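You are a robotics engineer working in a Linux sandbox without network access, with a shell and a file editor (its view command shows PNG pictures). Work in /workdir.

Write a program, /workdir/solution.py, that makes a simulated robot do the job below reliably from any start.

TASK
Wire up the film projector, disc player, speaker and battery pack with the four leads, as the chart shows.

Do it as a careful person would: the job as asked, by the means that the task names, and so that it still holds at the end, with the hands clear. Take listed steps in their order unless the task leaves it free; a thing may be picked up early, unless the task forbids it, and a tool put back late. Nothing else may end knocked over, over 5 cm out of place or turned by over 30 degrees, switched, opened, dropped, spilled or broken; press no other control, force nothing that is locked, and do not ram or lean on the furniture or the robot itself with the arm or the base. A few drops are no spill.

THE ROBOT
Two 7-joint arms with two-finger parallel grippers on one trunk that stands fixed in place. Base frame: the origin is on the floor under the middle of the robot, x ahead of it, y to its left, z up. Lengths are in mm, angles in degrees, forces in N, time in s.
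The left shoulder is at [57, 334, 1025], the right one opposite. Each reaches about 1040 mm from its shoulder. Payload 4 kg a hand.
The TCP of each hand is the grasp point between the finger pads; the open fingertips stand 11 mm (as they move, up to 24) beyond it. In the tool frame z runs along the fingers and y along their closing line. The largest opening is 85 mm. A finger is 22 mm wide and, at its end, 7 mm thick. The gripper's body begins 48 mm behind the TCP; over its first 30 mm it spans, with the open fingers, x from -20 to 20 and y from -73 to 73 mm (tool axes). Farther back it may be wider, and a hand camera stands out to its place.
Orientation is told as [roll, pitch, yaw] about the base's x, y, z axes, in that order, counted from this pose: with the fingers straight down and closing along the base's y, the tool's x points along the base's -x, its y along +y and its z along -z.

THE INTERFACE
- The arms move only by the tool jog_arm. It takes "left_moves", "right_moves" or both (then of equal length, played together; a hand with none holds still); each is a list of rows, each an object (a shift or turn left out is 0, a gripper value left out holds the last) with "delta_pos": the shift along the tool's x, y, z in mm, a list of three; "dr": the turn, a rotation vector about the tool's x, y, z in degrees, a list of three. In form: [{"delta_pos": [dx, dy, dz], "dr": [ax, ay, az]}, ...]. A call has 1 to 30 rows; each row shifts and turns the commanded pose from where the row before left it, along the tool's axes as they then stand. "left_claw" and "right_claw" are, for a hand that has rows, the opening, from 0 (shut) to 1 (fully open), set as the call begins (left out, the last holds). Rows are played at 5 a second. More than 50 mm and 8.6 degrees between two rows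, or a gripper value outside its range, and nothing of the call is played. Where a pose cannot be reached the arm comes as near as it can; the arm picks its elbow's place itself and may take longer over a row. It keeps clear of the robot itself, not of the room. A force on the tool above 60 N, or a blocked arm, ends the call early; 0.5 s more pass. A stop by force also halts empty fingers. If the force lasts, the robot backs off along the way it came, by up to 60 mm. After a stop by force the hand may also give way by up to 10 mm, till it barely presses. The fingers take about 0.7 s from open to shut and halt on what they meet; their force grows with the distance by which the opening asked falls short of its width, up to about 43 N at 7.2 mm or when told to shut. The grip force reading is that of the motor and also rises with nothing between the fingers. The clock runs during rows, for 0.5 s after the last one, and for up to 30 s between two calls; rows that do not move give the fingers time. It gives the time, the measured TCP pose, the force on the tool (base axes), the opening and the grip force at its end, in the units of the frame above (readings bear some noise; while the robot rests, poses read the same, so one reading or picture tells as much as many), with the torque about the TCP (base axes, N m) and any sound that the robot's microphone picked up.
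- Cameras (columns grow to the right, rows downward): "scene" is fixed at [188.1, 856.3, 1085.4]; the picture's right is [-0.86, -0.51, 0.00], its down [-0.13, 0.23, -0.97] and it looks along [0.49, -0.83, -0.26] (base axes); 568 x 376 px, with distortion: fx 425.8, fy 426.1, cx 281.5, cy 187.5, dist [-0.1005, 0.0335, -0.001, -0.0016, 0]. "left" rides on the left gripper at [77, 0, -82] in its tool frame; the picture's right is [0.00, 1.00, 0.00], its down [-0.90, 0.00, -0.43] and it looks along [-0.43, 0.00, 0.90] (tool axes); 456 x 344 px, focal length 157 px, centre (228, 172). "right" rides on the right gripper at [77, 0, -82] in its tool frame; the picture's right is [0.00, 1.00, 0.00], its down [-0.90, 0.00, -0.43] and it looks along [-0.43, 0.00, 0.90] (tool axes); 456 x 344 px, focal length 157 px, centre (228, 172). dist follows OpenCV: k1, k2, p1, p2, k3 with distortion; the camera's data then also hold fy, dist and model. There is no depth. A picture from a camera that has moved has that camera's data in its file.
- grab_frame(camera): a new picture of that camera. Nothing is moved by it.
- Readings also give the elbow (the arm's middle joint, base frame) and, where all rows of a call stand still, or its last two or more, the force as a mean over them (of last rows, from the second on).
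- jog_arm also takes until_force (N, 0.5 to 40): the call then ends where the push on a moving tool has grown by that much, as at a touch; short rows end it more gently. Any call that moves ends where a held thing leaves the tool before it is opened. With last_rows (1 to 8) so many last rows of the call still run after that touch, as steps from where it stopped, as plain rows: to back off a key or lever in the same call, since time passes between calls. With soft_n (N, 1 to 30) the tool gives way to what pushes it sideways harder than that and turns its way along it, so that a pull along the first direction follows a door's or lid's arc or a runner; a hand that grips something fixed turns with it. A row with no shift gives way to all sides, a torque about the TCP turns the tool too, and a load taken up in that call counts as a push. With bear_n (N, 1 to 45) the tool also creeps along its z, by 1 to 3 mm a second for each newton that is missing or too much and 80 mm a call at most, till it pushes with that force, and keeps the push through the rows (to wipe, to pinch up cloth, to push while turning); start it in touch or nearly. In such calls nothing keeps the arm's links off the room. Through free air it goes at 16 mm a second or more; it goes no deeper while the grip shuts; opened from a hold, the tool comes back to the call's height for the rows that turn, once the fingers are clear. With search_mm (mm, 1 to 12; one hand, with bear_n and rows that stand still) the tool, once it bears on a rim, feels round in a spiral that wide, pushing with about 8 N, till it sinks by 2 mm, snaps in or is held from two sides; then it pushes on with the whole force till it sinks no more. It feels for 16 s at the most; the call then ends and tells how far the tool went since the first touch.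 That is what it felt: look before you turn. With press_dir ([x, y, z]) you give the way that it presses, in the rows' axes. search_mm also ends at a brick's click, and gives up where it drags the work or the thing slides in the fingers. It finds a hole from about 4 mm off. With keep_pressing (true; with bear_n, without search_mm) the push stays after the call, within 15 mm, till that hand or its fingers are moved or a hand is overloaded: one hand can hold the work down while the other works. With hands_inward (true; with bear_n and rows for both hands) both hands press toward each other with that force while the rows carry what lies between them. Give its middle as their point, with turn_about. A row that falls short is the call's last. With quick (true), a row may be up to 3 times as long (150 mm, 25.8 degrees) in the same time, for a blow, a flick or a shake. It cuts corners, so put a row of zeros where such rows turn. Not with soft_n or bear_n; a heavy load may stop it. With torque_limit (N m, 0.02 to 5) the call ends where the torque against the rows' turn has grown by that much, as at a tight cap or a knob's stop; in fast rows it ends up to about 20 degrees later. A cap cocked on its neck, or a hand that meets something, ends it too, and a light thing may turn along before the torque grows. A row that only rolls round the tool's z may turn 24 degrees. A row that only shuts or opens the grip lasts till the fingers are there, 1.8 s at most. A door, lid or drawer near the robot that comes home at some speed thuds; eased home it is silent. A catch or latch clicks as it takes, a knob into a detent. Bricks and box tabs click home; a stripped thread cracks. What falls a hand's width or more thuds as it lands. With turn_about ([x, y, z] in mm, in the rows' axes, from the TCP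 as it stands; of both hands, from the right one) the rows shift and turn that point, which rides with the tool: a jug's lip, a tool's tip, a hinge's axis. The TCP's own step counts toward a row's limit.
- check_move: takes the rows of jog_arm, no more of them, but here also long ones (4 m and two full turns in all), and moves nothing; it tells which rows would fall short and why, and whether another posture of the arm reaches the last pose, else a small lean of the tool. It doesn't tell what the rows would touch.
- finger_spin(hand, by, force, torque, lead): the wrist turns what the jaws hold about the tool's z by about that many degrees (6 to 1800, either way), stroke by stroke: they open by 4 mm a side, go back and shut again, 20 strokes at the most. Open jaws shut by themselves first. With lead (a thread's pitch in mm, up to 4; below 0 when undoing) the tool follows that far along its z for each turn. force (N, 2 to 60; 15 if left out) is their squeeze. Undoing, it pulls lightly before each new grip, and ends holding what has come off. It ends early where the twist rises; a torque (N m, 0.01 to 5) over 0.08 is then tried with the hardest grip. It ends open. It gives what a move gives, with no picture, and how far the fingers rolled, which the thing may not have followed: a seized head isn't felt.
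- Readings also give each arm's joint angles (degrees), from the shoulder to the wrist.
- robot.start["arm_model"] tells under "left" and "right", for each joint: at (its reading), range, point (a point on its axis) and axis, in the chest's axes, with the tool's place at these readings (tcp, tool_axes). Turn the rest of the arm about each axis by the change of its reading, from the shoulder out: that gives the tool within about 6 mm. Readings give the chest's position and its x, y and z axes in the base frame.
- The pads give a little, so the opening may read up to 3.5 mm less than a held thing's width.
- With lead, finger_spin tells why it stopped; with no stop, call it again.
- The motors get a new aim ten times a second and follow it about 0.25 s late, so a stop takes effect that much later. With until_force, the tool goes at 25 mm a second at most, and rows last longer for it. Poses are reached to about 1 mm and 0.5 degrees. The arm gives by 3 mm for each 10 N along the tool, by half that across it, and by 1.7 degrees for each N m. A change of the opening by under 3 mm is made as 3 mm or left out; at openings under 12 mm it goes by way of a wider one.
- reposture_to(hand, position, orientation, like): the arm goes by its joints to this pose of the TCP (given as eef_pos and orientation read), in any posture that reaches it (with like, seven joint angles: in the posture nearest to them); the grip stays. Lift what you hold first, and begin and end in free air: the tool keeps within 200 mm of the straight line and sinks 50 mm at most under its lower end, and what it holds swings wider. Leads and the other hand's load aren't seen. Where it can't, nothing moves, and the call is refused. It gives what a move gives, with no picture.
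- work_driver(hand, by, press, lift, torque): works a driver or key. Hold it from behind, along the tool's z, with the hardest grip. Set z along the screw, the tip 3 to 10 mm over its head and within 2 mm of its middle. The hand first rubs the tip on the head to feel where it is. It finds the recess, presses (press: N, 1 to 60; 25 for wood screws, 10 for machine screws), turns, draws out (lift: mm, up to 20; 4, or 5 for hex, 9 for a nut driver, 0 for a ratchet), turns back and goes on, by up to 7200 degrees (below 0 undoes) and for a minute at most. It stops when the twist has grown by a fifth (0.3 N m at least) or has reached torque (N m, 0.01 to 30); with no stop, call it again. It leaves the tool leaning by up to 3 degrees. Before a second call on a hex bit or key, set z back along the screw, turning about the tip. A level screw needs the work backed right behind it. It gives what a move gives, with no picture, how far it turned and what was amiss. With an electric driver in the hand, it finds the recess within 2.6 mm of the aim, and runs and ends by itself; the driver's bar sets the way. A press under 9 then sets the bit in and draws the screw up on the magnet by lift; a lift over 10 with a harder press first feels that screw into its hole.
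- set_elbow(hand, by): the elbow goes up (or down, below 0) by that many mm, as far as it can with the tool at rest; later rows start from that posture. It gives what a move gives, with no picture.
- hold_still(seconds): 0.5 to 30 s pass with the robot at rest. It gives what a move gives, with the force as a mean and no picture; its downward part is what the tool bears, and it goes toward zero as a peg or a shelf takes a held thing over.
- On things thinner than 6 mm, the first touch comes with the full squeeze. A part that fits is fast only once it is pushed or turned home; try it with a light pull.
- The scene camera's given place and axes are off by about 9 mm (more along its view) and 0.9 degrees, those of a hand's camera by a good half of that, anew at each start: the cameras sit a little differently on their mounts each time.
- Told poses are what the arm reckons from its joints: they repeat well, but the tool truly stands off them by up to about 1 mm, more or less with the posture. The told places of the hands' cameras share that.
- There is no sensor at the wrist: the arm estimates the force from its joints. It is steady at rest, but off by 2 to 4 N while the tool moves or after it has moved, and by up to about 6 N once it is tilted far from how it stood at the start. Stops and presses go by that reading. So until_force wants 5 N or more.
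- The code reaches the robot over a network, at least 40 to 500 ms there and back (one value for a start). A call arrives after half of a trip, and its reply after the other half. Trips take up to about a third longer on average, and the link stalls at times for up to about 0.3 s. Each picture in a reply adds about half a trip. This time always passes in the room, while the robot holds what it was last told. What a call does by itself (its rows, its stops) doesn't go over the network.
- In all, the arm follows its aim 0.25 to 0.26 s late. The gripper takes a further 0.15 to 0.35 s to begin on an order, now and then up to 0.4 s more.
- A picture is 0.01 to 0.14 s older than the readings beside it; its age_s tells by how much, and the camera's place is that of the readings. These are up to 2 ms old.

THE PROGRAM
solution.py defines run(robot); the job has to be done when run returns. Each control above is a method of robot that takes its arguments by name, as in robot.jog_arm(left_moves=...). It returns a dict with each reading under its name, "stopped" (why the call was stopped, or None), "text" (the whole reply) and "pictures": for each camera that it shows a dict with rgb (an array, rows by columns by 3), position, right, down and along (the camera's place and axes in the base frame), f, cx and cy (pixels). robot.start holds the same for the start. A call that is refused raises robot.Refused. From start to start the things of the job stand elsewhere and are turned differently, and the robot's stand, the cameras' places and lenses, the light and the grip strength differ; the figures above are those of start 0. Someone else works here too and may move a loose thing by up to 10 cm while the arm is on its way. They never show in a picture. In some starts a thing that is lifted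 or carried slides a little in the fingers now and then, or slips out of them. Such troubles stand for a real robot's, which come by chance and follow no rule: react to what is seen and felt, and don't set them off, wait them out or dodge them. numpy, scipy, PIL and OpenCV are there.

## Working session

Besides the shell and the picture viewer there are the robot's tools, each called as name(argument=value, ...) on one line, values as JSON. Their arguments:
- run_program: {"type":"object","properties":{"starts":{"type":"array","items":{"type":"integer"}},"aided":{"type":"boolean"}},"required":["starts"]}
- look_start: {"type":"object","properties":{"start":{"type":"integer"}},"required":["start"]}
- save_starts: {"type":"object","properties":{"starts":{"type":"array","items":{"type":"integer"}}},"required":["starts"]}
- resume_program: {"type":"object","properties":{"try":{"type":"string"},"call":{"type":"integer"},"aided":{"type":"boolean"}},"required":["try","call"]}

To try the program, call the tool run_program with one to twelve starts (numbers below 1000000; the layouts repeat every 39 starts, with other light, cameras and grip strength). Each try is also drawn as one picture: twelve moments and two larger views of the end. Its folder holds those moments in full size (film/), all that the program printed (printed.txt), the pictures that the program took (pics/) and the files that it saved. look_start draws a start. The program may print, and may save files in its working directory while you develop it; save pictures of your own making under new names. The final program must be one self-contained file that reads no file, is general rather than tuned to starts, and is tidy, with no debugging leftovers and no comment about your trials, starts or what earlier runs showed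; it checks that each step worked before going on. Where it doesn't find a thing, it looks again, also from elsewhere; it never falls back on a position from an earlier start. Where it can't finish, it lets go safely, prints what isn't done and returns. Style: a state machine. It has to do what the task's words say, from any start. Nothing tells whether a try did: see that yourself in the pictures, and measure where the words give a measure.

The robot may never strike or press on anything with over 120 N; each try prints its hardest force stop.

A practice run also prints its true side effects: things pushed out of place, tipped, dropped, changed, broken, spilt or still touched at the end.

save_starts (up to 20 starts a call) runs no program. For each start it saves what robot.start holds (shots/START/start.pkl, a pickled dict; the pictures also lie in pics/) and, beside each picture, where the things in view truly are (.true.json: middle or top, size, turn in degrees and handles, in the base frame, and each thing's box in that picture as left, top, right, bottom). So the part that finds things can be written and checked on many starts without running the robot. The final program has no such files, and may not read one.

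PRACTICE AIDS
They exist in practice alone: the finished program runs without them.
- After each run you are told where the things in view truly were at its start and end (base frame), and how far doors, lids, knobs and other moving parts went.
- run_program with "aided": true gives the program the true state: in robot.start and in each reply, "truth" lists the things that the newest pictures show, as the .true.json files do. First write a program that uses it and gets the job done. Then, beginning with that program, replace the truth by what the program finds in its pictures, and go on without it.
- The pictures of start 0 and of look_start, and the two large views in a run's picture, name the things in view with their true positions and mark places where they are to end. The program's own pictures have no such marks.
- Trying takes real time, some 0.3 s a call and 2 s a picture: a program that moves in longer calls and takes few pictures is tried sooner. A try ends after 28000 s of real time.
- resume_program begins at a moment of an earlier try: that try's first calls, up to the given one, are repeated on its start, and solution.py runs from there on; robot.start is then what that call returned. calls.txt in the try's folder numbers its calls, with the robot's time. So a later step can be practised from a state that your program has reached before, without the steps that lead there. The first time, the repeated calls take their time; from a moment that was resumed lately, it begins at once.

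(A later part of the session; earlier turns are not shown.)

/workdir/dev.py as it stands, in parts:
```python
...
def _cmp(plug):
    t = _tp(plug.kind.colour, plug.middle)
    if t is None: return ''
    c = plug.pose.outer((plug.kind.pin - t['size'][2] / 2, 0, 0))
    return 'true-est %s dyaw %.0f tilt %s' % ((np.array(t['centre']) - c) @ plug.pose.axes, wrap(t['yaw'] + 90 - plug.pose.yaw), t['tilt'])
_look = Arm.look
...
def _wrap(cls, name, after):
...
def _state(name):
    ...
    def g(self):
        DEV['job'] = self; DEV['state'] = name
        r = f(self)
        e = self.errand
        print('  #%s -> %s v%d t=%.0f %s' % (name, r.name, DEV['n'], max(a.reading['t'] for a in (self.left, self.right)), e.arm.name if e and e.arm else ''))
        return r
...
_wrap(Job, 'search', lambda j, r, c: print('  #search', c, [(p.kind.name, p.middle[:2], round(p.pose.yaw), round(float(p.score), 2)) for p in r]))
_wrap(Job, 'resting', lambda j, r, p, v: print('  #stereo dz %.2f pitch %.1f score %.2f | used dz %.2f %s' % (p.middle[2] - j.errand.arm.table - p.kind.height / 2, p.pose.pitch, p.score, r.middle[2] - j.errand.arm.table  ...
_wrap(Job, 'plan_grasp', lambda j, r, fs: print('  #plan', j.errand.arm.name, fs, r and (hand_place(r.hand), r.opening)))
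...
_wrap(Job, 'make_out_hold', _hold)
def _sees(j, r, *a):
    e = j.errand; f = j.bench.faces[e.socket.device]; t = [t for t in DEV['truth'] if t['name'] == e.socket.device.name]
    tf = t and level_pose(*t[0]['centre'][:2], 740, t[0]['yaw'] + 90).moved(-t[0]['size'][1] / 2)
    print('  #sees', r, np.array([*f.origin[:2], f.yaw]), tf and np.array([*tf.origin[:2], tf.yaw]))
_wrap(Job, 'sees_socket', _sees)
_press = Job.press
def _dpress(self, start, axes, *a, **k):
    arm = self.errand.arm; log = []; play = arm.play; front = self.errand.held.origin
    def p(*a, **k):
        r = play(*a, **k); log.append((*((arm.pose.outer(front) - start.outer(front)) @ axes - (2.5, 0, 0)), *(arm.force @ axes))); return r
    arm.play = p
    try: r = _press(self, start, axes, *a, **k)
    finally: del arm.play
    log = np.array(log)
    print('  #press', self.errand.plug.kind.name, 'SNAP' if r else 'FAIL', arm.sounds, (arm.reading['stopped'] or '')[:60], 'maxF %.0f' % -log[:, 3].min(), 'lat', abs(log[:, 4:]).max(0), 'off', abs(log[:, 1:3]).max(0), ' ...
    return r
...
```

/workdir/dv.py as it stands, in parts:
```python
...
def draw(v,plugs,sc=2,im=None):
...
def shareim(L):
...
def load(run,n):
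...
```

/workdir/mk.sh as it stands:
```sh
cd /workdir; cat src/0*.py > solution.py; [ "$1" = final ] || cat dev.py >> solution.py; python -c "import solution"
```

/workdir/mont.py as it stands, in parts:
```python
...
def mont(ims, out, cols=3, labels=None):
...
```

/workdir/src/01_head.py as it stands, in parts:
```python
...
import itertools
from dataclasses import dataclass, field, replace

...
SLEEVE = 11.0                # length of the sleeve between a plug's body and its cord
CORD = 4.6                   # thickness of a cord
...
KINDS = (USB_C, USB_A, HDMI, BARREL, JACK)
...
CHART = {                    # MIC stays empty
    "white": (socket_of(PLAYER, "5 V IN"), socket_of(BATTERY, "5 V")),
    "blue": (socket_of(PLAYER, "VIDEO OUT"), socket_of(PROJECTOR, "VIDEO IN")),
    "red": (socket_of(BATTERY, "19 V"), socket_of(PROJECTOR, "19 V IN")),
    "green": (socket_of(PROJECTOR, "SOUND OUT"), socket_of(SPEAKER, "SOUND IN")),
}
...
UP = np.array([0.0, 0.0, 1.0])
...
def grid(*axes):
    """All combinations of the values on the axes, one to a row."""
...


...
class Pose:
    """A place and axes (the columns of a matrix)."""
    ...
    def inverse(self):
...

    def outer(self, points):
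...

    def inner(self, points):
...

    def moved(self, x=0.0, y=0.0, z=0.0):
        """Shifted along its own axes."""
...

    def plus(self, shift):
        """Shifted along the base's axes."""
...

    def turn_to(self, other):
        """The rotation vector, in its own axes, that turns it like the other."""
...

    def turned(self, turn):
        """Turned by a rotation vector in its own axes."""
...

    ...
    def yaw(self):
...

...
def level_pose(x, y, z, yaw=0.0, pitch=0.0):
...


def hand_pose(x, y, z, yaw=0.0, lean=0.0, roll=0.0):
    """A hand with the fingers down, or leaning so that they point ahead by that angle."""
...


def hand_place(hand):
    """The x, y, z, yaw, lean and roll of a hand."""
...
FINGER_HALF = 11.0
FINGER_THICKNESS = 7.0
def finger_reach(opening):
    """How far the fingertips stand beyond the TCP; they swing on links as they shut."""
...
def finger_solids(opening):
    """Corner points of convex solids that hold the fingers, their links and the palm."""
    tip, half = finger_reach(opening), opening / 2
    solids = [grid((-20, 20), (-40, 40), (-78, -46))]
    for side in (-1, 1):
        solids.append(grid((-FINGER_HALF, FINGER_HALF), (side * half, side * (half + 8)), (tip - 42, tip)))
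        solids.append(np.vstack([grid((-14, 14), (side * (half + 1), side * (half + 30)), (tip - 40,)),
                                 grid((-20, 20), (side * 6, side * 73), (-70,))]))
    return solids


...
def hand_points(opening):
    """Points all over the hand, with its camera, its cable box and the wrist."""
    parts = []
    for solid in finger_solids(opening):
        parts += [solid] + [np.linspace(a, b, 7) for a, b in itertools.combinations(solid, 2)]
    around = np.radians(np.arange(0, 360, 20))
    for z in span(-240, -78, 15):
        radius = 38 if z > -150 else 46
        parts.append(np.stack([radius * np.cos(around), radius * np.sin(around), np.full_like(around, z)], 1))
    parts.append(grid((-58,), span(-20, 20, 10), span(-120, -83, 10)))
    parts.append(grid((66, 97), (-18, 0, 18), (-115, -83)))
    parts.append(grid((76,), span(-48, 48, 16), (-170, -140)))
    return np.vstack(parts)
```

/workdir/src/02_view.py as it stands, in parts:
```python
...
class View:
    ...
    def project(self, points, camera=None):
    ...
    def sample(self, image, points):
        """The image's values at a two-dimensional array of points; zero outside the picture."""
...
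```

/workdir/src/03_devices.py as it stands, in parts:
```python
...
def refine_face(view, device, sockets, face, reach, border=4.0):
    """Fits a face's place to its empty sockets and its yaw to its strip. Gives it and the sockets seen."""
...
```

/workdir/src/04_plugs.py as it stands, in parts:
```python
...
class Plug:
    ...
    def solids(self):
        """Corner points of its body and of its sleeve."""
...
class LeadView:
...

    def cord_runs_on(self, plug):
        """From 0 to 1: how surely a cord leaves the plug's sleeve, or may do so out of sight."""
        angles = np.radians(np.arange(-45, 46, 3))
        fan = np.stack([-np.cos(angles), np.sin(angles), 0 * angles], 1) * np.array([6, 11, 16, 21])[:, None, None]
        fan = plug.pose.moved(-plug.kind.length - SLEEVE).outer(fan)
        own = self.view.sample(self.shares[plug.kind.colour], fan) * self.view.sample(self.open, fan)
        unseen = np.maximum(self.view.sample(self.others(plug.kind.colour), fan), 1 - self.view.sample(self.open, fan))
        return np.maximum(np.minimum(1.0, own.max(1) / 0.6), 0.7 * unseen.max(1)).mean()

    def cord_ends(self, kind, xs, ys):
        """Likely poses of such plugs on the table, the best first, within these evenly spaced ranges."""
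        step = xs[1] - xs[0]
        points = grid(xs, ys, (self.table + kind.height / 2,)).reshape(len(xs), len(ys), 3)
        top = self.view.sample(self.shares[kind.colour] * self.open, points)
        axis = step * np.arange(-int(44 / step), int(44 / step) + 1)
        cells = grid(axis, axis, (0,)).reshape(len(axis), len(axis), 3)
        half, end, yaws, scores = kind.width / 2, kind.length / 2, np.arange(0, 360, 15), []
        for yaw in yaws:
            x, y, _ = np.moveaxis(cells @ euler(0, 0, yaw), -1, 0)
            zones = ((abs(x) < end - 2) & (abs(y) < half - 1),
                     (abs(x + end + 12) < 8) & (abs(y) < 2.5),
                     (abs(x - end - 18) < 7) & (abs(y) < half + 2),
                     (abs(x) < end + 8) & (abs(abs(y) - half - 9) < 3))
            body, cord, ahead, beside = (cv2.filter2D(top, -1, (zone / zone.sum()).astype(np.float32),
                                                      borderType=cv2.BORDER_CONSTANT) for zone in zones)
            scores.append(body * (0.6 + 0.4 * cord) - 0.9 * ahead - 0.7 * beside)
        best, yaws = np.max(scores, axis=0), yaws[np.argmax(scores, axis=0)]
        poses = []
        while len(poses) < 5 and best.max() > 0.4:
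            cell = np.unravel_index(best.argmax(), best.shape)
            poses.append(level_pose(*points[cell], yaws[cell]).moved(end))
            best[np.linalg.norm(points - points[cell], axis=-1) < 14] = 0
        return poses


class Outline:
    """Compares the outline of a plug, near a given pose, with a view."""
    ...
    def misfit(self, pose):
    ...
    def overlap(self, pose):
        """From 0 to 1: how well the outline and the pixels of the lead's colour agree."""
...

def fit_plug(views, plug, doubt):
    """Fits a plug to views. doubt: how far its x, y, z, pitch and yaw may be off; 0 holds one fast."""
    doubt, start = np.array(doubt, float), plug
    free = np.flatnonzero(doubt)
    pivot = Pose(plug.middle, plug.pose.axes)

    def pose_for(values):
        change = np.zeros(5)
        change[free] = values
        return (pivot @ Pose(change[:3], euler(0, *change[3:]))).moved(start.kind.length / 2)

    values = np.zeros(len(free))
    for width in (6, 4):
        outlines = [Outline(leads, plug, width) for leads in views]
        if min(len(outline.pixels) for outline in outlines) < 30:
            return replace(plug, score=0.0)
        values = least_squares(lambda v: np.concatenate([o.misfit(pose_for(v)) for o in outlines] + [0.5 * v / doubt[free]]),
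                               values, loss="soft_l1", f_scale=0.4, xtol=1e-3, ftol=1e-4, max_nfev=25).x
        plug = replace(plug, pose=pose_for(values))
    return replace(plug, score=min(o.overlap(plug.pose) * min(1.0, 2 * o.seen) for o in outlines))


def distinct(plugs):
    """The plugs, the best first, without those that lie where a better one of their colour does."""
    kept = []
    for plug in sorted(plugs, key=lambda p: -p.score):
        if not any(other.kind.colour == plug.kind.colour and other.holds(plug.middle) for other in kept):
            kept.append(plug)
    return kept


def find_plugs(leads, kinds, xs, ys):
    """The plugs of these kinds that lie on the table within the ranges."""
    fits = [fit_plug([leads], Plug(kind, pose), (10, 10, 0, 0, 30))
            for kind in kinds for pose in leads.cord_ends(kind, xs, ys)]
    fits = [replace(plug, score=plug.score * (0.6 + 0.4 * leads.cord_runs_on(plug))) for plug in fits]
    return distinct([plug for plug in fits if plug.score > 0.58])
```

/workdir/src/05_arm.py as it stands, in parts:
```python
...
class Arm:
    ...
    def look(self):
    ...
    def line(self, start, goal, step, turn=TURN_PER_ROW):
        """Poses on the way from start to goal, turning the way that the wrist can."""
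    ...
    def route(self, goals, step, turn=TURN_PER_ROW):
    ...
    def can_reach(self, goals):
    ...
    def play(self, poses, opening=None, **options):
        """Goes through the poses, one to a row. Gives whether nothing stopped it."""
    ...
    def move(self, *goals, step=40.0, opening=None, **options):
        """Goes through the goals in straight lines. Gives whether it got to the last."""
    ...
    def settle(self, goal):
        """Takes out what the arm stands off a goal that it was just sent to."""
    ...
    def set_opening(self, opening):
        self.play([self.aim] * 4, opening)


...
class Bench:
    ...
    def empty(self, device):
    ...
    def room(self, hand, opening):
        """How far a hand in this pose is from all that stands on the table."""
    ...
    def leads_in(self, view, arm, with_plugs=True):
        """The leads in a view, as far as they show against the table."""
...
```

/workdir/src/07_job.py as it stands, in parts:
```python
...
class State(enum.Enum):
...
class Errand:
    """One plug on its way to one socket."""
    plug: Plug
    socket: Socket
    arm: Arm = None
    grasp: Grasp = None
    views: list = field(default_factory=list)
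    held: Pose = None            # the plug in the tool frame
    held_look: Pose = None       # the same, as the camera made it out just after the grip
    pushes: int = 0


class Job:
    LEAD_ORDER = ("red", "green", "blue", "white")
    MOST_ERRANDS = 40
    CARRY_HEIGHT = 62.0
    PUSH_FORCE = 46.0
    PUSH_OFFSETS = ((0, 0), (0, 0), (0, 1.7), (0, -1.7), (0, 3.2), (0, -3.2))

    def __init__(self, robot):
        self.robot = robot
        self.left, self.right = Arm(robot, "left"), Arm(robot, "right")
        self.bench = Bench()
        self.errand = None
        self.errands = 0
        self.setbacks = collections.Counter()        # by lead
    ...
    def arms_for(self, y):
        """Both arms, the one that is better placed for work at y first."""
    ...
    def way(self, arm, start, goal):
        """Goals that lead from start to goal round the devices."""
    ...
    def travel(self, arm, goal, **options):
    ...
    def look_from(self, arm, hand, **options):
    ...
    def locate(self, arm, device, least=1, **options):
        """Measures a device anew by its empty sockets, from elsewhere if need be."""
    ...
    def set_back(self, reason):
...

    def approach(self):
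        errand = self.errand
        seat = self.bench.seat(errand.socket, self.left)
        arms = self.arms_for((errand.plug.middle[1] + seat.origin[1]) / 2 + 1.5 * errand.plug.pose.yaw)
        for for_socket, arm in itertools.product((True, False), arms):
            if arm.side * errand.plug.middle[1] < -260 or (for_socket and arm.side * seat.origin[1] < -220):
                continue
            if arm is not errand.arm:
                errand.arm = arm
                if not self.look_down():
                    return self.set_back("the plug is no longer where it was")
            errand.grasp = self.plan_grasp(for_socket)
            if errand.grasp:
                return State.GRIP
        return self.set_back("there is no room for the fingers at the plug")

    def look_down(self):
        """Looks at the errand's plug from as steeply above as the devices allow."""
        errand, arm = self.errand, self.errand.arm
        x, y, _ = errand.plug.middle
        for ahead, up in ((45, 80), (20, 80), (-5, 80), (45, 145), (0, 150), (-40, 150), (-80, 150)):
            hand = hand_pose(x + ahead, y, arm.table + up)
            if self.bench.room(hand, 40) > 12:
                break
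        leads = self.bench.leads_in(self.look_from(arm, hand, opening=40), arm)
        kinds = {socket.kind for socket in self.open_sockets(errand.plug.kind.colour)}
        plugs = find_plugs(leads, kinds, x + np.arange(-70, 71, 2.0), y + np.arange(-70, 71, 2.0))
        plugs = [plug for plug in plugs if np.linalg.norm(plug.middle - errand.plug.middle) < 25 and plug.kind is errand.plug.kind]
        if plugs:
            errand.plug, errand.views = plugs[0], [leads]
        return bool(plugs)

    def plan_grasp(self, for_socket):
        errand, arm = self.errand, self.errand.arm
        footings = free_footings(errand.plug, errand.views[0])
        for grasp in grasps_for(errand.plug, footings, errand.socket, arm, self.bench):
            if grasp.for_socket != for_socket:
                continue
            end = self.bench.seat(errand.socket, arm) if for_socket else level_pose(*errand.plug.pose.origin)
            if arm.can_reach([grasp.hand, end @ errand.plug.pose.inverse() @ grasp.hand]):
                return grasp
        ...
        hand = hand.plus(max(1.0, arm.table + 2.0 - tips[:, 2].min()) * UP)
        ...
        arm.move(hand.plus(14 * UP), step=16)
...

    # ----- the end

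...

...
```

View /workdir/tmp/m.png

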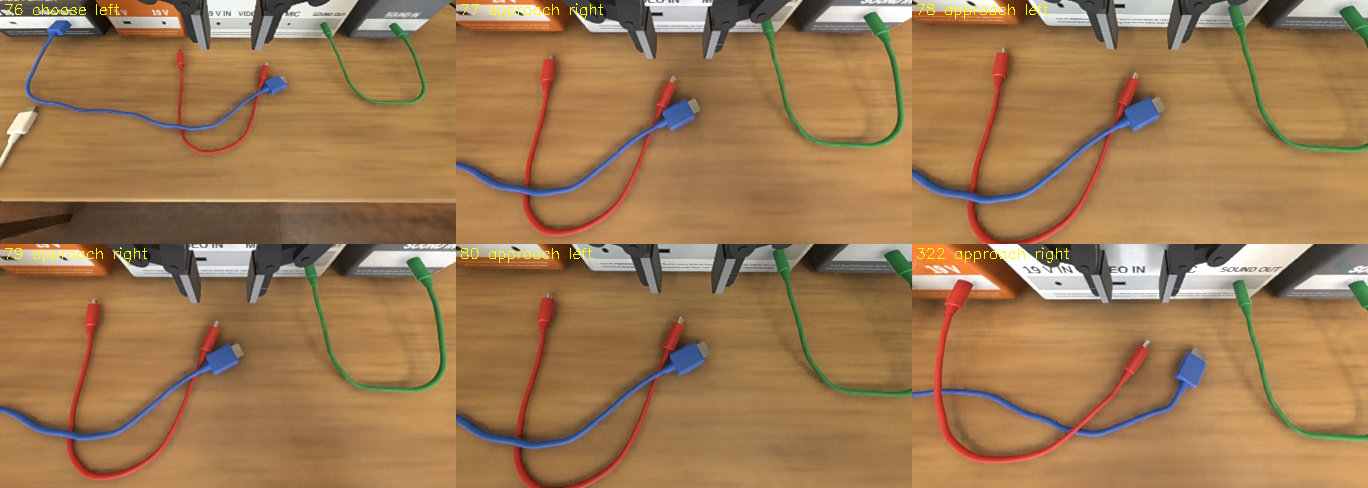

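```bash
cd /workdir; python - <<'E'
s=open('src/01_head.py').read()
s=s.replace('''        solids.append(grid((-FINGER_HALF, FINGER_HALF), (side * half, side * (half + 8)), (tip - 42, tip)))
''','''        solids.append(np.vstack([grid((-FINGER_HALF, FINGER_HALF), (side * half, side * (half + thickness)), (z,))
                                 for z, thickness in ((tip, FINGER_THICKNESS + 0.5), (tip - 18, 14), (tip - 42, 14))]))
''')
s=s.replace("np.linspace(a, b, 7) for a, b","np.linspace(a, b, 7)[1:-1] for a, b")
open('src/01_head.py','w').write(s)

s=open('src/04_plugs.py').read()
a=s.index('    def cord_runs_on(self'); b=s.index('    def cord_ends(self')
s=s[:a]+'''    def follow_cord(self, plug, length):
        """Poses every few mm along a plug's cord, each with how surely it shows there (0 to 1)."""
        step, turns = 5.0, np.arange(-30, 31, 3)
        own, others = self.shares[plug.kind.colour] * self.open, self.others(plug.kind.colour)
        pose = level_pose(*plug.pose.outer((-plug.kind.length - SLEEVE, 0, 0))[:2], self.table + CORD / 2, plug.pose.yaw)
        trail = []
        for _ in range(int(length / step)):
            ways = [pose.turned((0, 0, turn)) for turn in turns]
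            fan = np.array([way.outer(grid((-step, -2 * step), (-1.2, 0, 1.2), (0,))) for way in ways])
            shows = self.view.sample(own, fan).mean(1)
            best = np.argmax(shows - 0.002 * abs(turns))
            hidden = np.maximum(self.view.sample(others, fan), 1 - self.view.sample(self.open, fan))[best].max()
            pose = ways[best].moved(-step)
            trail.append((pose, max(min(1.0, shows[best] / 0.5), 0.7 * hidden)))
        return trail

'''+s[b:]
s=s.replace('''    fits = [replace(plug, score=plug.score * (0.6 + 0.4 * leads.cord_runs_on(plug))) for plug in fits]
''','''    fits = [replace(plug, score=plug.score * (0.6 + 0.4 * np.mean([sure for _, sure in leads.follow_cord(plug, 20)])))
            for plug in fits if plug.score > 0.5]
''')
s=s.replace("fit_plug([leads], Plug(kind, pose), (10, 10, 0, 0, 30))","fit_plug(leads, Plug(kind, pose))")
a=s.index('def fit_plug('); b=s.index('def distinct(')
s=s[:a]+'''def fit_plug(leads, plug, doubt=(10.0, 10.0, 30.0)):
    """Fits a level plug to a view. doubt: how far it may be off lengthwise, sideways and in yaw."""
    middle, half = Pose(plug.middle, plug.pose.axes), plug.kind.length / 2

    def pose_for(change):
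        return middle.moved(*change[:2]).turned((0, 0, change[2])).moved(half)

    change = np.zeros(3)
    for width in (6, 4):
        outline = Outline(leads, plug, width)
        if len(outline.pixels) < 30:
            return replace(plug, score=0.0)
        change = least_squares(lambda c: np.concatenate([outline.misfit(pose_for(c)), 0.5 * c / doubt]), change,
                               loss="soft_l1", f_scale=0.4, xtol=1e-3, ftol=1e-4, max_nfev=25).x
        plug = replace(plug, pose=pose_for(change))
    return replace(plug, score=outline.overlap(plug.pose) * min(1.0, 3 * outline.seen))


'''+s[b:]
s+='''class HoldPicture:
    """How the rear and the front of a held plug look to the hand's camera, to tell when it slides."""
    SLACK, FINE = 7, 4       # pixels that are searched, and steps to a pixel

    def __init__(self, leads, plug):
        view, kind = leads.view, plug.kind
        light = cv2.GaussianBlur(np.log(view.rgb.mean(2) + 20), (0, 0), 0.7)
        marks = ((np.sqrt(abs(cv2.Sobel(light, -1, 0, 1))), (-kind.length, 0, kind.height / 4), 7, 0.55),
                 (leads.shares[kind.colour], (0, 0, kind.height / 2), 4, 0.35))
        self.patches = []
        for image, point, rows, breadth in marks:
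            across = np.linspace(-breadth, breadth, 21) * kind.width
            down = np.arange(-(rows + self.SLACK) * self.FINE, (rows + self.SLACK) * self.FINE + 1) / self.FINE
            pixels = (view.project(plug.pose.outer(point)) + grid(down, across)[:, ::-1]).astype(np.float32)
            self.patches.append(cv2.remap(image, pixels.reshape(len(down), -1, 2), None, cv2.INTER_LINEAR))

    def slides(self, later):
        """By how many pixels the rear and the front have moved in a later picture."""
        slack, slides = self.SLACK * self.FINE, []
        for before, now in zip(self.patches, later.patches):
            likeness = cv2.matchTemplate(now, before[slack:-slack], cv2.TM_CCOEFF_NORMED).ravel()
            slides.append((likeness.argmax() - slack) / self.FINE if likeness.max() > 0.3 else self.SLACK)
        return np.array(slides)


'''
open('src/04_plugs.py','w').write(s)
E
cat > src/06_grasp.py <<'E'
# ---------------------------------------------------------------------------------------------
# Planning grasps
# ---------------------------------------------------------------------------------------------

TIP_GAP = 0.8                # between the shut fingertips and the table
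SOCKET_LEANS = (20, 27, 33)  # the hand leans back to keep clear of the devices


class Purpose(enum.IntEnum):
    PLUG_IN = enum.auto()        # a firm grip on the plug's body
    SHIFT = enum.auto()          # a grip on its body that only serves to lay it elsewhere
    TUG = enum.auto()            # a grip on its cord, to the same end


@dataclass(frozen=True)
class Footing:
    """Where the fingertips stand: a place in the plug's frame, and their gaps to the table and to its sides."""
    purpose: Purpose
    place: Pose
    width: float
    height: float
    left: float
    right: float

    @property
    def opening(self):
        return self.width + self.left + self.right

    def hand(self, plug, table, turn, lean):
        place = plug.pose @ self.place
        axes = hand_pose(0, 0, 0, place.yaw + turn, lean).axes
        tips = place.outer((0, (self.left - self.right) / 2, 0))
        tips[2] = table + self.height + FINGER_HALF * abs(np.sin(np.radians(lean)))
        return Pose(tips - finger_reach(self.width) * axes[:, 2], axes)

    def blocked_area(self, plug, leads, clutter):
        """The area of other things where the fingers come down and shut."""
        half, outside = self.width / 2, FINGER_THICKNESS + 1.0
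        across = np.concatenate([np.arange(half + 0.5, half + self.left + outside),
                                 -np.arange(half + 0.5, half + self.right + outside)])
        points = (plug.pose @ self.place).outer(grid(np.arange(-FINGER_HALF, FINGER_HALF + 1), across, (0,)))[None]
        points[..., 2] = leads.table + CORD / 2
        everything, thick_things = clutter
        return leads.view.sample(thick_things if self.height > CORD else everything, points).sum()


@dataclass(frozen=True)
class Grasp:
    footing: Footing
    turn: float
    lean: float

    def hand(self, plug, arm):
        return self.footing.hand(plug, arm.table, self.turn, self.lean)


def is_crossed(plug, leads, clutter):
    """Whether a cord runs over or under the plug's body, so that it may not lie flat."""
    along = np.arange(-plug.kind.length + 3, 5)
    sides = [plug.pose.outer(grid(along, (side * (plug.kind.width / 2 + 3),), (CORD / 2 - plug.kind.height / 2,)))
             for side in (-1, 1)]
    return all(leads.view.sample(clutter[0], points[None]).sum() > 2 for points in sides)


def is_covered(plug, leads):
    """Whether another lead lies on the plug."""
    top = plug.pose.outer(grid(np.arange(-plug.kind.length - 4, -2), (-2, 0, 2), (plug.kind.height / 2,)))
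    return (leads.view.sample(leads.others(plug.kind.colour), top[None]) > 0.6).sum() > 6


def free_footings(plug, leads):
    """The footings that are free of other things, the best first."""
    clutter, width = leads.clutter(apart_from=plug), plug.kind.width
    sides = ((6, 6), (3, 3), (1.2, 5), (5, 1.2), (1.5, 1.5))
    footings = []
    if not is_covered(plug, leads):
        purposes = (Purpose.SHIFT,) if is_crossed(plug, leads, clutter) else (Purpose.PLUG_IN, Purpose.SHIFT)
        for purpose, back, gaps in itertools.product(purposes, (14.5, 18, 21, 10, 5, 27), sides):
            if purpose is Purpose.SHIFT or 14 < back < 22:
                footings.append(Footing(purpose, level_pose(-back, 0, 0), width, TIP_GAP, *gaps))
        if not plug.kind.is_round:
            footings += [Footing(Purpose.SHIFT, level_pose(-back, 0, 0), width, CORD + 0.6, 3, 3) for back in (13, 7, 20)]
    for pose, sure in leads.follow_cord(plug, 130):
        if sure < 0.5:
            break
        footings += [Footing(Purpose.TUG, plug.pose.inverse() @ pose, 9.0, TIP_GAP - 0.3, gap, gap) for gap in (4, 1.5)]
    return [footing for footing in footings if footing.blocked_area(plug, leads, clutter) < 4]


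def grasps_for(plug, footings, purpose, socket, arm, bench):
    """Yields the grasps for that purpose that keep the hand clear of the devices."""
    turns, leans = ((0,), SOCKET_LEANS) if purpose is Purpose.PLUG_IN else ((0, 180), (0, 12, -12, 25, -25))
    for footing, lean, turn in itertools.product([f for f in footings if f.purpose is purpose][:10], leans, turns):
        grasp = Grasp(footing, turn, lean)
        hand = grasp.hand(plug, arm)
        home = bench.seat(socket, arm) @ plug.pose.inverse() @ hand
        if all(bench.room(hand.plus(up * UP), footing.opening) > 3 for up in (0, 15, 30, 45, 60)) and \
                (purpose is not Purpose.PLUG_IN or bench.room(home, footing.width + 12) > 2.5):
            yield grasp


def free_spot(leads, near, front):
    """A place for a plug's middle, near a point, with room for the fingers round it."""
    xs, ys = front + np.arange(-230, -20, 2.0), near[1] + np.arange(-150, 151, 2.0)
    points = grid(xs, ys, (leads.table + CORD / 2,)).reshape(len(xs), len(ys), 3)
    taken = leads.view.sample(leads.clutter()[0], points) + 0.2 * (1 - leads.view.sample(leads.open, points))
    crowd = cv2.blur(taken, (21, 27)) + 0.5 * cv2.blur(taken, (35, 41))
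    cost = 900 * crowd + np.linalg.norm(points[..., :2] - near[:2], axis=-1)
    cost[(xs > front - 60) | (xs < front - 180)] = np.inf
    return points[np.unravel_index(cost.argmin(), cost.shape)]


E
python - <<'E'
s=open('/workdir/src/07_job.py').read()
s=s.replace('''    views: list = field(default_factory=list)
    held: Pose = None            # the plug in the tool frame
    held_look: Pose = None       # the same, as the camera made it out just after the grip
    pushes: int = 0
''','''    from_above: LeadView = None
    held: Pose = None            # the plug in the tool frame
    picture: HoldPicture = None  # taken just after the grip
    misses: int = 0              # pushes that were off the socket's hole
    pushes: int = 0
''')
s=s.replace('''    PUSH_OFFSETS = ((0, 0), (0, 0), (0, 1.7), (0, -1.7), (0, 3.2), (0, -3.2))''','''    PUSH_HEIGHTS = (0.0, -1.6, 1.6, -3.2)            # over the socket's middle, after so many misses''')
s=s.replace("    MOST_ERRANDS = 40","    MOST_ERRANDS = 26")
a=s.index('    def approach(self):'); b=s.index('    # ----- the end')
s=s[:a]+'''    def approach(self):
        errand = self.errand
        plug_y, seat_y = errand.plug.middle[1], self.bench.seat(errand.socket, self.left).origin[1]
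        arms = [arm for arm in self.arms_for((plug_y + seat_y) / 2 + 1.5 * errand.plug.pose.yaw) if arm.side * plug_y > -260]
        errand.arm = arms[0]
        if not self.look_down():
            return self.set_back("the plug is no longer where it was")
        footings = free_footings(errand.plug, errand.from_above)
        for purpose, arm in itertools.product(Purpose, arms):
            if purpose is Purpose.PLUG_IN and arm.side * seat_y < -220:
                continue
            grasps = grasps_for(errand.plug, footings, purpose, errand.socket, arm, self.bench)
            for grasp in itertools.islice(grasps, 3 if purpose is Purpose.PLUG_IN else 8):
                hand = grasp.hand(errand.plug, arm)
                end = self.bench.seat(errand.socket, arm) if purpose is Purpose.PLUG_IN else level_pose(*errand.plug.pose.origin)
                if arm.can_reach([hand, end @ errand.plug.pose.inverse() @ hand]):
                    errand.arm, errand.grasp = arm, grasp
                    return State.GRIP
        return self.set_back("there is no room for the fingers at the plug")

    def look_down(self):
        """Looks at the errand's plug from as steeply above as the devices allow."""
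        errand, arm = self.errand, self.errand.arm
        x, y, _ = errand.plug.middle
        for ahead, up in ((40, 85), (15, 85), (-10, 85), (40, 145), (0, 150), (-40, 150), (-80, 150)):
            hand = hand_pose(x + ahead, y, arm.table + up)
            if self.bench.room(hand, 40) > 12:
                break
        errand.from_above = self.bench.leads_in(self.look_from(arm, hand, opening=40), arm)
        return self.find_again(errand.from_above, 25)

    def find_again(self, leads, reach):
        """Looks in a view for the errand's plug near its last place, and notes its new one."""
        plug = self.errand.plug
        x, y, _ = plug.middle
        kinds = {socket.kind for socket in CHART[plug.kind.colour]}
        for found in find_plugs(leads, kinds, x + np.arange(-70, 71, 2.0), y + np.arange(-70, 71, 2.0)):
            if found.kind is plug.kind and np.linalg.norm(found.middle - plug.middle) < reach:
                self.errand.plug = found
                return True
        return False

    def grip(self):
        errand, arm, footing = self.errand, self.errand.arm, self.errand.grasp.footing
        view = self.look_from(arm, errand.grasp.hand(errand.plug, arm).plus(48 * UP), opening=footing.opening)
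        if footing.purpose is not Purpose.TUG:
            lying = errand.plug.pose.plus((arm.table - errand.from_above.table) * UP)
            plug = fit_plug(self.bench.leads_in(view, arm), replace(errand.plug, pose=lying), (4, 4, 6))
            if plug.score < 0.55 or np.linalg.norm(plug.middle - errand.plug.middle) > 7:
                return self.set_back("the plug has moved")
            errand.plug = plug
        hand = errand.grasp.hand(errand.plug, arm)
        arm.move(hand.plus(14 * UP), step=18)
        arm.settle(hand.plus(14 * UP))
        arm.play([arm.aim.plus(-7 * UP), arm.aim.plus(-14 * UP)])
        trouble = "the fingers came down on something"
        if arm.force[2] < 12 and abs(arm.pose.origin[2] - hand.origin[2]) < 2.5:
            arm.set_opening(0)
            trouble = None if self.still_holds() else f"the fingers shut to {arm.opening} mm"
        if trouble:
            arm.set_opening(footing.opening)
            arm.move(hand.plus(self.CARRY_HEIGHT * UP))
            return self.set_back(trouble)
        errand.held = hand.plus(arm.pose.origin - hand.origin).inverse() @ errand.plug.pose
        if footing.purpose is not Purpose.PLUG_IN:
            return State.LAY_DOWN
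        self.note_hold()
        arm.move(hand.plus(self.CARRY_HEIGHT * UP), step=16)
        return State.SIGHT

    def note_hold(self):
        """Notes how the plug lies in the fingers, which have centred it and lined it up."""
        errand, hand = self.errand, self.errand.arm.pose
        ahead = np.cross(hand.axes[:, 1], UP)
        origin = hand.outer(hand.inner(errand.plug.pose.origin) * (1, 0, 1))
        errand.held = hand.inverse() @ Pose(origin, np.stack([ahead, hand.axes[:, 1], np.cross(ahead, hand.axes[:, 1])], 1))
        errand.picture = self.hold_picture()

    def hold_picture(self):
        arm = self.errand.arm
        return HoldPicture(self.bench.leads_in(arm.look(), arm), Plug(self.errand.plug.kind, arm.pose @ self.errand.held))

    def still_holds(self):
        footing, opening = self.errand.grasp.footing, self.errand.arm.opening
        return 1.5 < opening < footing.width if footing.purpose is Purpose.TUG else abs(opening - footing.width) < 1.8

    # ----- from the fingers into the socket

    def holding(self, gap, left=0.0, up=0.0, pitch=0.0):
        """The hand's pose with the pin's end that far before its socket."""
        errand = self.errand
        pose = self.bench.seat(errand.socket, errand.arm).moved(-gap - errand.plug.kind.pin, left, up)
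        return pose.turned((0, pitch, 0)) @ errand.held.inverse()

    def sight(self):
        errand, arm, socket = self.errand, self.errand.arm, self.errand.socket
        aside = np.copysign(56.0, self.bench.seat(socket, arm).inner(arm.pose.origin)[1])
        self.travel(arm, self.holding(66, aside, 20, pitch=20), step=25)
        if not self.still_holds():
            return self.dropped()
        if abs(errand.picture.slides(self.hold_picture())).max() > (2.5 if errand.pushes else 4.5):
            print(f"{socket}: the plug has slid in the fingers")
            return State.LAY_DOWN
        if not (self.sees_socket(self.holding(50, aside, 34, pitch=-5), 26, 3.0) or self.locate(arm, socket.device, step=25)):
            print(f"{socket}: the socket doesn't show")
            return State.LAY_DOWN
        self.sees_socket(self.holding(16), 5, 2.5)
        return State.PUSH if self.still_holds() else self.dropped()

    def sees_socket(self, hand, reach, border):
        """Looks from there for the errand's socket, and notes where its device stands."""
        arm, socket = self.errand.arm, self.errand.socket
        view = self.look_from(arm, hand, step=25)
        face, seen = refine_face(view, socket.device, self.bench.empty(socket.device),
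                                 self.bench.face(socket.device, arm), reach, border)
        if socket in seen:
            self.bench.faces[socket.device] = face
        return socket in seen

    def dropped(self):
        arm = self.errand.arm
        self.last_seen[self.errand.plug.kind.colour] = [arm.pose.origin[1]]
        arm.set_opening(self.errand.plug.kind.width + 12)
        arm.move(arm.aim.plus((-10, 0, 30)))
        return self.set_back("the plug has slipped out of the fingers")

    def push(self):
        errand, arm = self.errand, self.errand.arm
        start = self.holding(2.5, up=self.PUSH_HEIGHTS[errand.misses])
        arm.move(start, step=8)
        arm.settle(start)
        snapped = self.press(start, 2.5)
        self.ease_off()
        if snapped:
            return State.RELEASE
        depth = self.bench.seat(errand.socket, arm).inner(arm.pose.outer(errand.held.origin))[0] + errand.plug.kind.pin
        arm.move(self.holding(14), step=6)
        if not self.still_holds():
            return self.dropped()
        print(f"{errand.socket}: the plug stopped after {depth:.1f} mm")
        errand.misses += depth < 2.5 or errand.pushes > 0        # else the device may only have slid back
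        errand.pushes += 1
        return State.SIGHT if errand.misses < len(self.PUSH_HEIGHTS) else State.LAY_DOWN

    def press(self, start, gap):
        """Pushes the plug on step by step, keeping the yielding arm in line. Gives whether it snapped home."""
        errand, arm = self.errand, self.errand.arm
        axes, front = self.bench.seat(errand.socket, arm).axes, errand.held.origin
        arm.sounds, steps = "", []
        while len(steps) < 32:
            off, force = (arm.pose.outer(front) - start.outer(front)) @ axes, arm.force @ axes
            depth, push = off[0] - gap, -force[0]
            stuck = any(depth - then < 0.5 and push - before > 12 for then, before in steps)
            if "snap" in arm.sounds or push > self.PUSH_FORCE or np.hypot(*force[1:]) > 16 or \\
                    (stuck and (depth < 2.5 or not errand.pushes)):
                break
            steps.append((depth, push))
            aim = arm.aim.plus(axes @ (3.0, *(0.15 * force[1:] - 0.7 * off[1:])))
            straight = aim.turned(0.4 * arm.pose.turn_to(start))
            if not arm.play([straight.plus(aim.outer(front) - straight.outer(front))] * 2):
                break
        return "snap" in arm.sounds

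    def ease_off(self):
        """Takes the load off the arm and leaves the hand where it is."""
        arm = self.errand.arm
        arm.play(arm.route([arm.pose], step=8))

    def release(self):
        errand, arm, socket = self.errand, self.errand.arm, self.errand.socket
        seat = self.bench.seat(socket, arm)
        given = seat.inner(arm.pose.outer(errand.held.origin))[0]
        if given > 1.5:
            self.bench.faces[socket.device] = self.bench.faces[socket.device].moved(given)
        arm.set_opening(errand.plug.kind.width + 12)
        arm.move(arm.aim.plus(seat.axes @ (-4, 0, 25)), arm.aim.plus(seat.axes @ (-20, 0, 60)), step=30)
        self.bench.filled.add(socket)
        print(f"{socket}: plugged in")
        return State.CHOOSE

    def lay_down(self):
        self.put_down()
        return self.set_back("the plug is laid down to be taken anew")

    def put_down(self):
        """Lays the held plug on a free spot on the way to its socket, pointing ahead."""
        errand, arm, footing = self.errand, self.errand.arm, self.errand.grasp.footing
        kind, lift = errand.plug.kind, self.CARRY_HEIGHT
        leads = self.bench.leads_in(arm.look(), arm) if footing.purpose is Purpose.PLUG_IN else errand.from_above
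        here = Plug(kind, arm.pose @ errand.held).middle
        onward = self.bench.seat(errand.socket, arm).outer((-100, 0, 0)) - here
        spot = free_spot(leads, here + onward * min(0.5, 50 / np.linalg.norm(onward)), self.bench.front)
        hand = level_pose(*spot[:2], arm.table + kind.height / 2).moved(kind.length / 2) @ errand.held.inverse()
        tips = hand.outer(grid((-FINGER_HALF, FINGER_HALF), (0,), (finger_reach(footing.width),)))
        hand = hand.plus(max(1.0, arm.table + 2.0 - tips[:, 2].min()) * UP)
        while self.bench.room(hand, footing.width + 12) < 6:
            hand = hand.plus((-8, 0, 0))
        if footing.purpose is Purpose.TUG:
            lift = 32.0
            if is_covered(errand.plug, leads):
                arm.move(arm.aim.plus(3 * UP), arm.aim.plus(3 * UP - 35 * errand.plug.pose.axes[:, 0]), step=8)
        if footing.purpose is not Purpose.PLUG_IN:
            arm.move(arm.aim.plus(lift * UP), step=16)
        self.travel(arm, hand.plus(lift * UP), step=22)
        arm.move(hand.plus(14 * UP), step=16)
        arm.move(hand, step=5, until_force=8)
        arm.set_opening(footing.width + 12)
        arm.move(hand.plus(self.CARRY_HEIGHT * UP), step=30)
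        self.last_seen[kind.colour] = [spot[1]]

'''+s[b:]
open('/workdir/src/07_job.py','w').write(s)
s=open('/workdir/src/01_head.py').read()
s=s.replace("from dataclasses import dataclass, field, replace","from dataclasses import dataclass, replace")
open('/workdir/src/01_head.py','w').write(s)
s=open('/workdir/src/05_arm.py').read()
s=s.replace("self.play([self.aim] * 4, opening)","self.play([self.aim] * 3, opening)")
open('/workdir/src/05_arm.py','w').write(s)

s=open('/workdir/dev.py').read()
a=s.index("_wrap(Job, 'resting'"); b=s.index("def _sees(")
s=s[:a]+'''def _plan(j, r):
    e = j.errand
    if e.grasp: f = e.grasp.footing; print('  #plan', e.arm.name, f.purpose.name, f.place.origin[:2], f.height, f.left, f.right, hand_place(e.grasp.hand(e.plug, e.arm))[:5])
_wrap(Job, 'approach', _plan)
def _hold(j, r):
    e = j.errand
    print('  #hold w', e.arm.opening, e.picture and e.picture.slides(r), _cmp(Plug(e.plug.kind, e.arm.pose @ e.held)))
_wrap(Job, 'hold_picture', _hold)
'''+s[b:]
s=s.replace("tf and np.array([*tf.origin[:2], tf.yaw]))","tf and np.array([*tf.origin[:2], tf.yaw]), _cmp(Plug(e.plug.kind, e.arm.pose @ e.held)))")
s=s.replace("def _dpress(self, start, axes, *a, **k):","def _dpress(self, start, *a, **k):\n    axes = self.bench.seat(self.errand.socket, self.errand.arm).axes")
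s=s.replace("r = _press(self, start, axes, *a, **k)","r = _press(self, start, *a, **k)")
s=s.replace("dyaw %.0f tilt %s' % (","dyaw %.0f dpitch %.0f' % (").replace("plug.pose.yaw), t['tilt'])","plug.pose.yaw), 90 - t['tilt'] - plug.pose.pitch)")
s=s.replace("print('  #%s -> %s v%d t=%.0f %s'","(name in ('survey', 'calibrate', 'grip', 'push', 'lay_down', 'inspect', 'finish') or r.name == 'CHOOSE' and name != 'release') and print('  #%s -> %s v%d t=%.0f %s'")
# keep the tool's reply short: the long log goes to a file
s=s.replace("DEV = {","""import builtins
def print(*a):
    with open('dev.txt', 'a') as f: builtins.print(*a, file=f)
    if str(a[0]).startswith(('Not', 'All', 'A call', 'The ')): builtins.print(*a)
DEV = {""")
open('/workdir/dev.py','w').write(s)
E
sh mk.sh; cat > t7.py <<'E'
from dv import *
import sys
# footings offline: run, picture number, colour
d=load(sys.argv[1],int(sys.argv[2])); v=d['v']; L=d['bench'].leads_in(v,d['A']); col=sys.argv[3]
x,y=v.hand.origin[:2]
P=find_plugs(L,[k for k in KINDS if k.colour==col],x+np.arange(-220,90,2.),y+np.arange(-200,200,2.))
im=draw(v,P,2)[::-1,::-1].copy(); im2=draw(v,P,2,shareim(L))
for p in P:
    F=free_footings(p,L); print(p.kind.name,p.middle,round(p.pose.yaw),round(p.score,2),'covered',is_covered(p,L),'crossed',is_crossed(p,L,L.clutter(p)),[(f.purpose.name[0],int(f.place.origin[0]),f.height,f.left,f.right) for f in F[:7]],collections.Counter(f.purpose.name for f in F))
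    for pose,s in L.follow_cord(p,130): cv2.circle(im,tuple((v.project(pose.origin)*2+.5).astype(int).tolist()),2,(255,255,0) if s>.5 else (0,0,0),-1)
mont([im[::-1,::-1][170:],im2[170:]],'tmp/m.png',2)
E
python t7.py 011 77 red; python t7.py 011 77 blue; python t4.py | grep -c "FALSE\|MISS\|KIND\|17[0-9] \|180"
```

```text
barrel [670.72 113.62 746.42] 13 0.85 covered False crossed False [('P', -14, 0.8, 6, 6), ('P', -14, 0.8, 3, 3), ('P', -14, 0.8, 1.2, 5), ('P', -14, 0.8, 5, 1.2), ('P', -14, 0.8, 1.5, 1.5), ('P', -18, 0.8, 6, 6), ('P', -18, 0.8, 3, 3)] Counter({'TUG': 34, 'SHIFT': 30, 'PLUG_IN': 15})
barrel [642.51 -26.46 746.42] -21 0.75 covered False crossed False [('S', -5, 0.8, 5, 1.2), ('S', -5, 0.8, 1.5, 1.5), ('T', -82, 0.5, 1.5, 1.5), ('T', -87, 0.5, 4, 4), ('T', -87, 0.5, 1.5, 1.5), ('T', -92, 0.5, 4, 4), ('T', -92, 0.5, 1.5, 1.5)] Counter({'TUG': 35, 'SHIFT': 2})
HDMI [620.68 -39.95 746.42] -62 0.86 covered False crossed False [('T', -72, 0.5, 1.5, 1.5), ('T', -77, 0.5, 4, 4), ('T', -77, 0.5, 1.5, 1.5), ('T', -82, 0.5, 4, 4), ('T', -82, 0.5, 1.5, 1.5), ('T', -87, 0.5, 4, 4), ('T', -87, 0.5, 1.5, 1.5)] Counter({'TUG': 29})
1
```

```bash
cd /workdir; python t4.py | grep "FALSE\|MISS\|KIND\|17[0-9] \|180"; python -c "import solution; print('imports')"; ls runs | tail -2
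```

```text
4 overR HDMI 0.90 15,-0 | barrel 0.84 15,0 | jack 0.81 12,1 | jack 0.80 13,0 | barrel 0.79 13,1 | barrel 0.59 FALSE   1.6
imports
010_start0
011_start0
```

```bash
cd /workdir; sed -i 's/plug.score > 0.58/plug.score > 0.62/' src/04_plugs.py; sh mk.sh
```

```text
(no output)
```

run_program(starts=[0,4,19,23], aided=true)

```text
start 0: the program ran to its end; ended at 440 s after 359 calls; force stops 0; side effects: none; picture: runs/012_start0/film.png
truly, at the start (base frame, mm): white lead middle [457.0, 356.0, 738.0]; white plug middle [537.0, 439.0, 745.0], turned -81.0 degrees; white plug middle [560.0, 301.0, 745.0], turned -81.0 degrees; blue lead middle [546.0, 33.0, 742.0]; blue plug middle [654.0, 166.0, 746.0], turned -91.0 degrees; blue plug middle [648.0, -104.0, 746.0], turned -91.0 degrees; red lead middle [589.0, 18.0, 742.0]; red plug middle [686.0, 26.0, 746.0], turned -113.0 degrees; red plug middle [651.0, -57.0, 746.0], turned -113.0 degrees; green lead middle [558.0, -234.0, 742.0]; green plug middle [654.0, -197.0, 745.0], turned -98.0 degrees; green plug middle [640.0, -296.0, 745.0], turned -98.0 degrees
truly, at the end (base frame, mm): white lead middle [632.0, 310.0, 759.0]; white plug middle [714.0, 416.0, 775.0], turned -88.0 degrees; white plug middle [716.0, 212.0, 776.0], turned -90.0 degrees; blue lead middle [626.0, 158.0, 758.0]; blue plug middle [716.0, 327.0, 776.0], turned -89.0 degrees; blue plug middle [716.0, -13.0, 776.0], turned -90.0 degrees; red lead middle [632.0, 99.0, 757.0]; red plug middle [716.0, 146.0, 775.0], turned -90.0 degrees; red plug middle [717.0, 50.0, 775.0], turned -90.0 degrees; green lead middle [631.0, -203.0, 762.0]; green plug middle [719.0, -140.0, 776.0], turned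 -90.0 degrees; green plug middle [719.0, -265.0, 776.0], turned -90.0 degrees
All four leads are plugged in.

start 4: the program ran to its end; ended at 130 s after 83 calls; force stops 0; side effects: none; picture: runs/012_start4/film.png
truly, at the start (base frame, mm): white lead middle [604.0, 434.0, 742.0]; white plug middle [715.0, 469.0, 744.0], turned -110.0 degrees; white plug middle [668.0, 337.0, 745.0], turned -110.0 degrees; blue lead middle [505.0, 70.0, 741.0]; blue plug middle [601.0, 212.0, 746.0], turned -86.0 degrees; blue plug middle [619.0, -58.0, 746.0], turned -86.0 degrees; red lead middle [581.0, -163.0, 744.0]; red plug middle [659.0, -104.0, 746.0], turned -81.0 degrees; red plug middle [674.0, -193.0, 746.0], turned -81.0 degrees; green lead middle [577.0, -190.0, 742.0]; green plug middle [671.0, -145.0, 745.0], turned -92.0 degrees; green plug middle [663.0, -244.0, 745.0], turned -93.0 degrees
truly, at the end (base frame, mm): white lead middle [604.0, 434.0, 742.0]; white plug middle [668.0, 337.0, 745.0], turned -110.0 degrees; blue lead middle [505.0, 70.0, 741.0]; blue plug middle [601.0, 212.0, 746.0], turned -86.0 degrees; blue plug middle [619.0, -58.0, 746.0], turned -86.0 degrees; red lead middle [581.0, -163.0, 744.0]; red plug middle [659.0, -104.0, 746.0], turned -81.0 degrees; red plug middle [674.0, -193.0, 746.0], turned -81.0 degrees; green lead middle [577.0, -190.0, 742.0]; green plug middle [671.0, -145.0, 745.0], turned -92.0 degrees; green plug middle [663.0, -244.0, 745.0], turned -93.0 degrees
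Not found: film projector
Not plugged in: 5 V IN of the disc player; 5 V of the battery pack; VIDEO OUT of the disc player; VIDEO IN of the film projector; 19 V of the battery pack; 19 V IN of the film projector; SOUND OUT of the film projector; SOUND IN of the speaker

start 19: the program ran to its end; ended at 128 s after 83 calls; force stops 0; side effects: none; picture: runs/012_start19/film.png
truly, at the start (base frame, mm): white lead middle [532.0, 381.0, 742.0]; white plug middle [614.0, 463.0, 744.0], turned -82.0 degrees; white plug middle [634.0, 324.0, 745.0], turned -82.0 degrees; blue lead middle [424.0, 70.0, 733.0]; blue plug middle [546.0, 189.0, 746.0], turned -98.0 degrees; blue plug middle [507.0, -79.0, 746.0], turned -98.0 degrees; red lead middle [529.0, -187.0, 742.0]; red plug middle [605.0, -132.0, 746.0], turned -78.0 degrees; red plug middle [624.0, -220.0, 746.0], turned -78.0 degrees; green lead middle [435.0, -271.0, 742.0]; green plug middle [533.0, -237.0, 745.0], turned -99.0 degrees; green plug middle [516.0, -335.0, 745.0], turned -99.0 degrees; battery pack middle [760.0, 130.0, 788.0], turned -90.0 degrees; speaker middle [739.0, -313.0, 825.0], turned -90.0 degrees
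truly, at the end (base frame, mm): white lead middle [532.0, 381.0, 742.0]; white plug middle [614.0, 463.0, 744.0], turned -82.0 degrees; blue lead middle [424.0, 70.0, 733.0]; blue plug middle [507.0, -79.0, 746.0], turned -98.0 degrees; red lead middle [529.0, -187.0, 742.0]; red plug middle [605.0, -132.0, 746.0], turned -78.0 degrees; red plug middle [624.0, -220.0, 746.0], turned -78.0 degrees; green lead middle [435.0, -271.0, 742.0]; green plug middle [533.0, -237.0, 745.0], turned -99.0 degrees; green plug middle [516.0, -335.0, 745.0], turned -99.0 degrees; speaker middle [739.0, -313.0, 825.0], turned -90.0 degrees
Not found: film projector
Not plugged in: 5 V IN of the disc player; 5 V of the battery pack; VIDEO OUT of the disc player; VIDEO IN of the film projector; 19 V of the battery pack; 19 V IN of the film projector; SOUND OUT of the film projector; SOUND IN of the speaker

start 23: the program ran to its end; ended at 721 s after 516 calls; force stops 0; side effects: none; picture: runs/012_start23/film.png
truly, at the start (base frame, mm): white lead middle [445.0, 230.0, 743.0]; white plug middle [535.0, 305.0, 744.0], turned -86.0 degrees; white plug middle [541.0, 163.0, 745.0], turned -89.0 degrees; blue lead middle [494.0, 58.0, 742.0]; blue plug middle [578.0, 207.0, 746.0], turned -82.0 degrees; blue plug middle [618.0, -60.0, 746.0], turned -83.0 degrees; red lead middle [473.0, -140.0, 742.0]; red plug middle [551.0, -87.0, 746.0], turned -85.0 degrees; red plug middle [566.0, -166.0, 746.0], turned -79.0 degrees; green lead middle [530.0, -344.0, 742.0]; green plug middle [588.0, -259.0, 745.0], turned -63.0 degrees; green plug middle [633.0, -348.0, 745.0], turned -63.0 degrees; speaker middle [760.0, -315.0, 825.0], turned -90.0 degrees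; battery pack middle [760.0, 130.0, 788.0], turned -90.0 degrees; disc player middle [750.0, 321.0, 774.0], turned -90.0 degrees; film projector middle [771.0, -95.0, 788.0], turned -90.0 degrees
truly, at the end (base frame, mm): white lead middle [581.0, 266.0, 761.0]; white plug middle [664.0, 366.0, 775.0], turned -90.0 degrees; white plug middle [665.0, 164.0, 776.0], turned -92.0 degrees; blue lead middle [559.0, 102.0, 748.0]; blue plug middle [663.0, 276.0, 776.0], turned -88.0 degrees; blue plug middle [619.0, -96.0, 746.0], turned -124.0 degrees; red lead middle [624.0, 66.0, 819.0]; red plug middle [666.0, 97.0, 777.0], turned 85.0 degrees; red plug middle [666.0, 0.0, 776.0], turned -90.0 degrees; green lead middle [580.0, -253.0, 763.0]; green plug middle [668.0, -190.0, 776.0], turned -90.0 degrees; green plug middle [667.0, -315.0, 776.0], turned -90.0 degrees; speaker middle [760.0, -315.0, 825.0], turned -90.0 degrees
All four leads are plugged in.
```

```bash
cd /workdir; for r in runs/012*; do echo $r $(stat -c %y $r/v001.pkl | cut -c12-19) $(stat -c %y $r/dev.txt | cut -c12-19); grep -v "^  #" $r/dev.txt; done
```

```text
runs/012_start0 18:18:27 18:27:28
19 V of the battery pack: plugged in
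19 V IN of the film projector: plugged in
SOUND IN of the speaker: plugged in
SOUND OUT of the film projector: plugged in
VIDEO IN of the film projector: the socket doesn't show
VIDEO IN of the film projector: the plug is laid down to be taken anew
VIDEO OUT of the disc player: plugged in
VIDEO IN of the film projector: plugged in
5 V of the battery pack: plugged in
5 V IN of the disc player: plugged in
All four leads are plugged in.
runs/012_start19 18:18:24 18:20:12
Not found: film projector
Not plugged in: 5 V IN of the disc player; 5 V of the battery pack; VIDEO OUT of the disc player; VIDEO IN of the film projector; 19 V of the battery pack; 19 V IN of the film projector; SOUND OUT of the film projector; SOUND IN of the speaker
runs/012_start23 18:18:27 18:31:27
19 V IN of the film projector: plugged in
19 V of the battery pack: the plug has moved
19 V of the battery pack: the plug has moved
SOUND IN of the speaker: plugged in
SOUND OUT of the film projector: plugged in
VIDEO IN of the film projector: plugged in
VIDEO OUT of the disc player: plugged in
5 V of the battery pack: plugged in
5 V IN of the disc player: plugged in
19 V of the battery pack: the fingers shut to 1.5 mm
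19 V of the battery pack: there is no room for the fingers at the plug
19 V of the battery pack: the plug is laid down to be taken anew
19 V of the battery pack: plugged in
All four leads are plugged in.
runs/012_start4 18:18:27 18:20:14
Not found: film projector
Not plugged in: 5 V IN of the disc player; 5 V of the battery pack; VIDEO OUT of the disc player; VIDEO IN of the film projector; 19 V of the battery pack; 19 V IN of the film projector; SOUND OUT of the film projector; SOUND IN of the speaker
```

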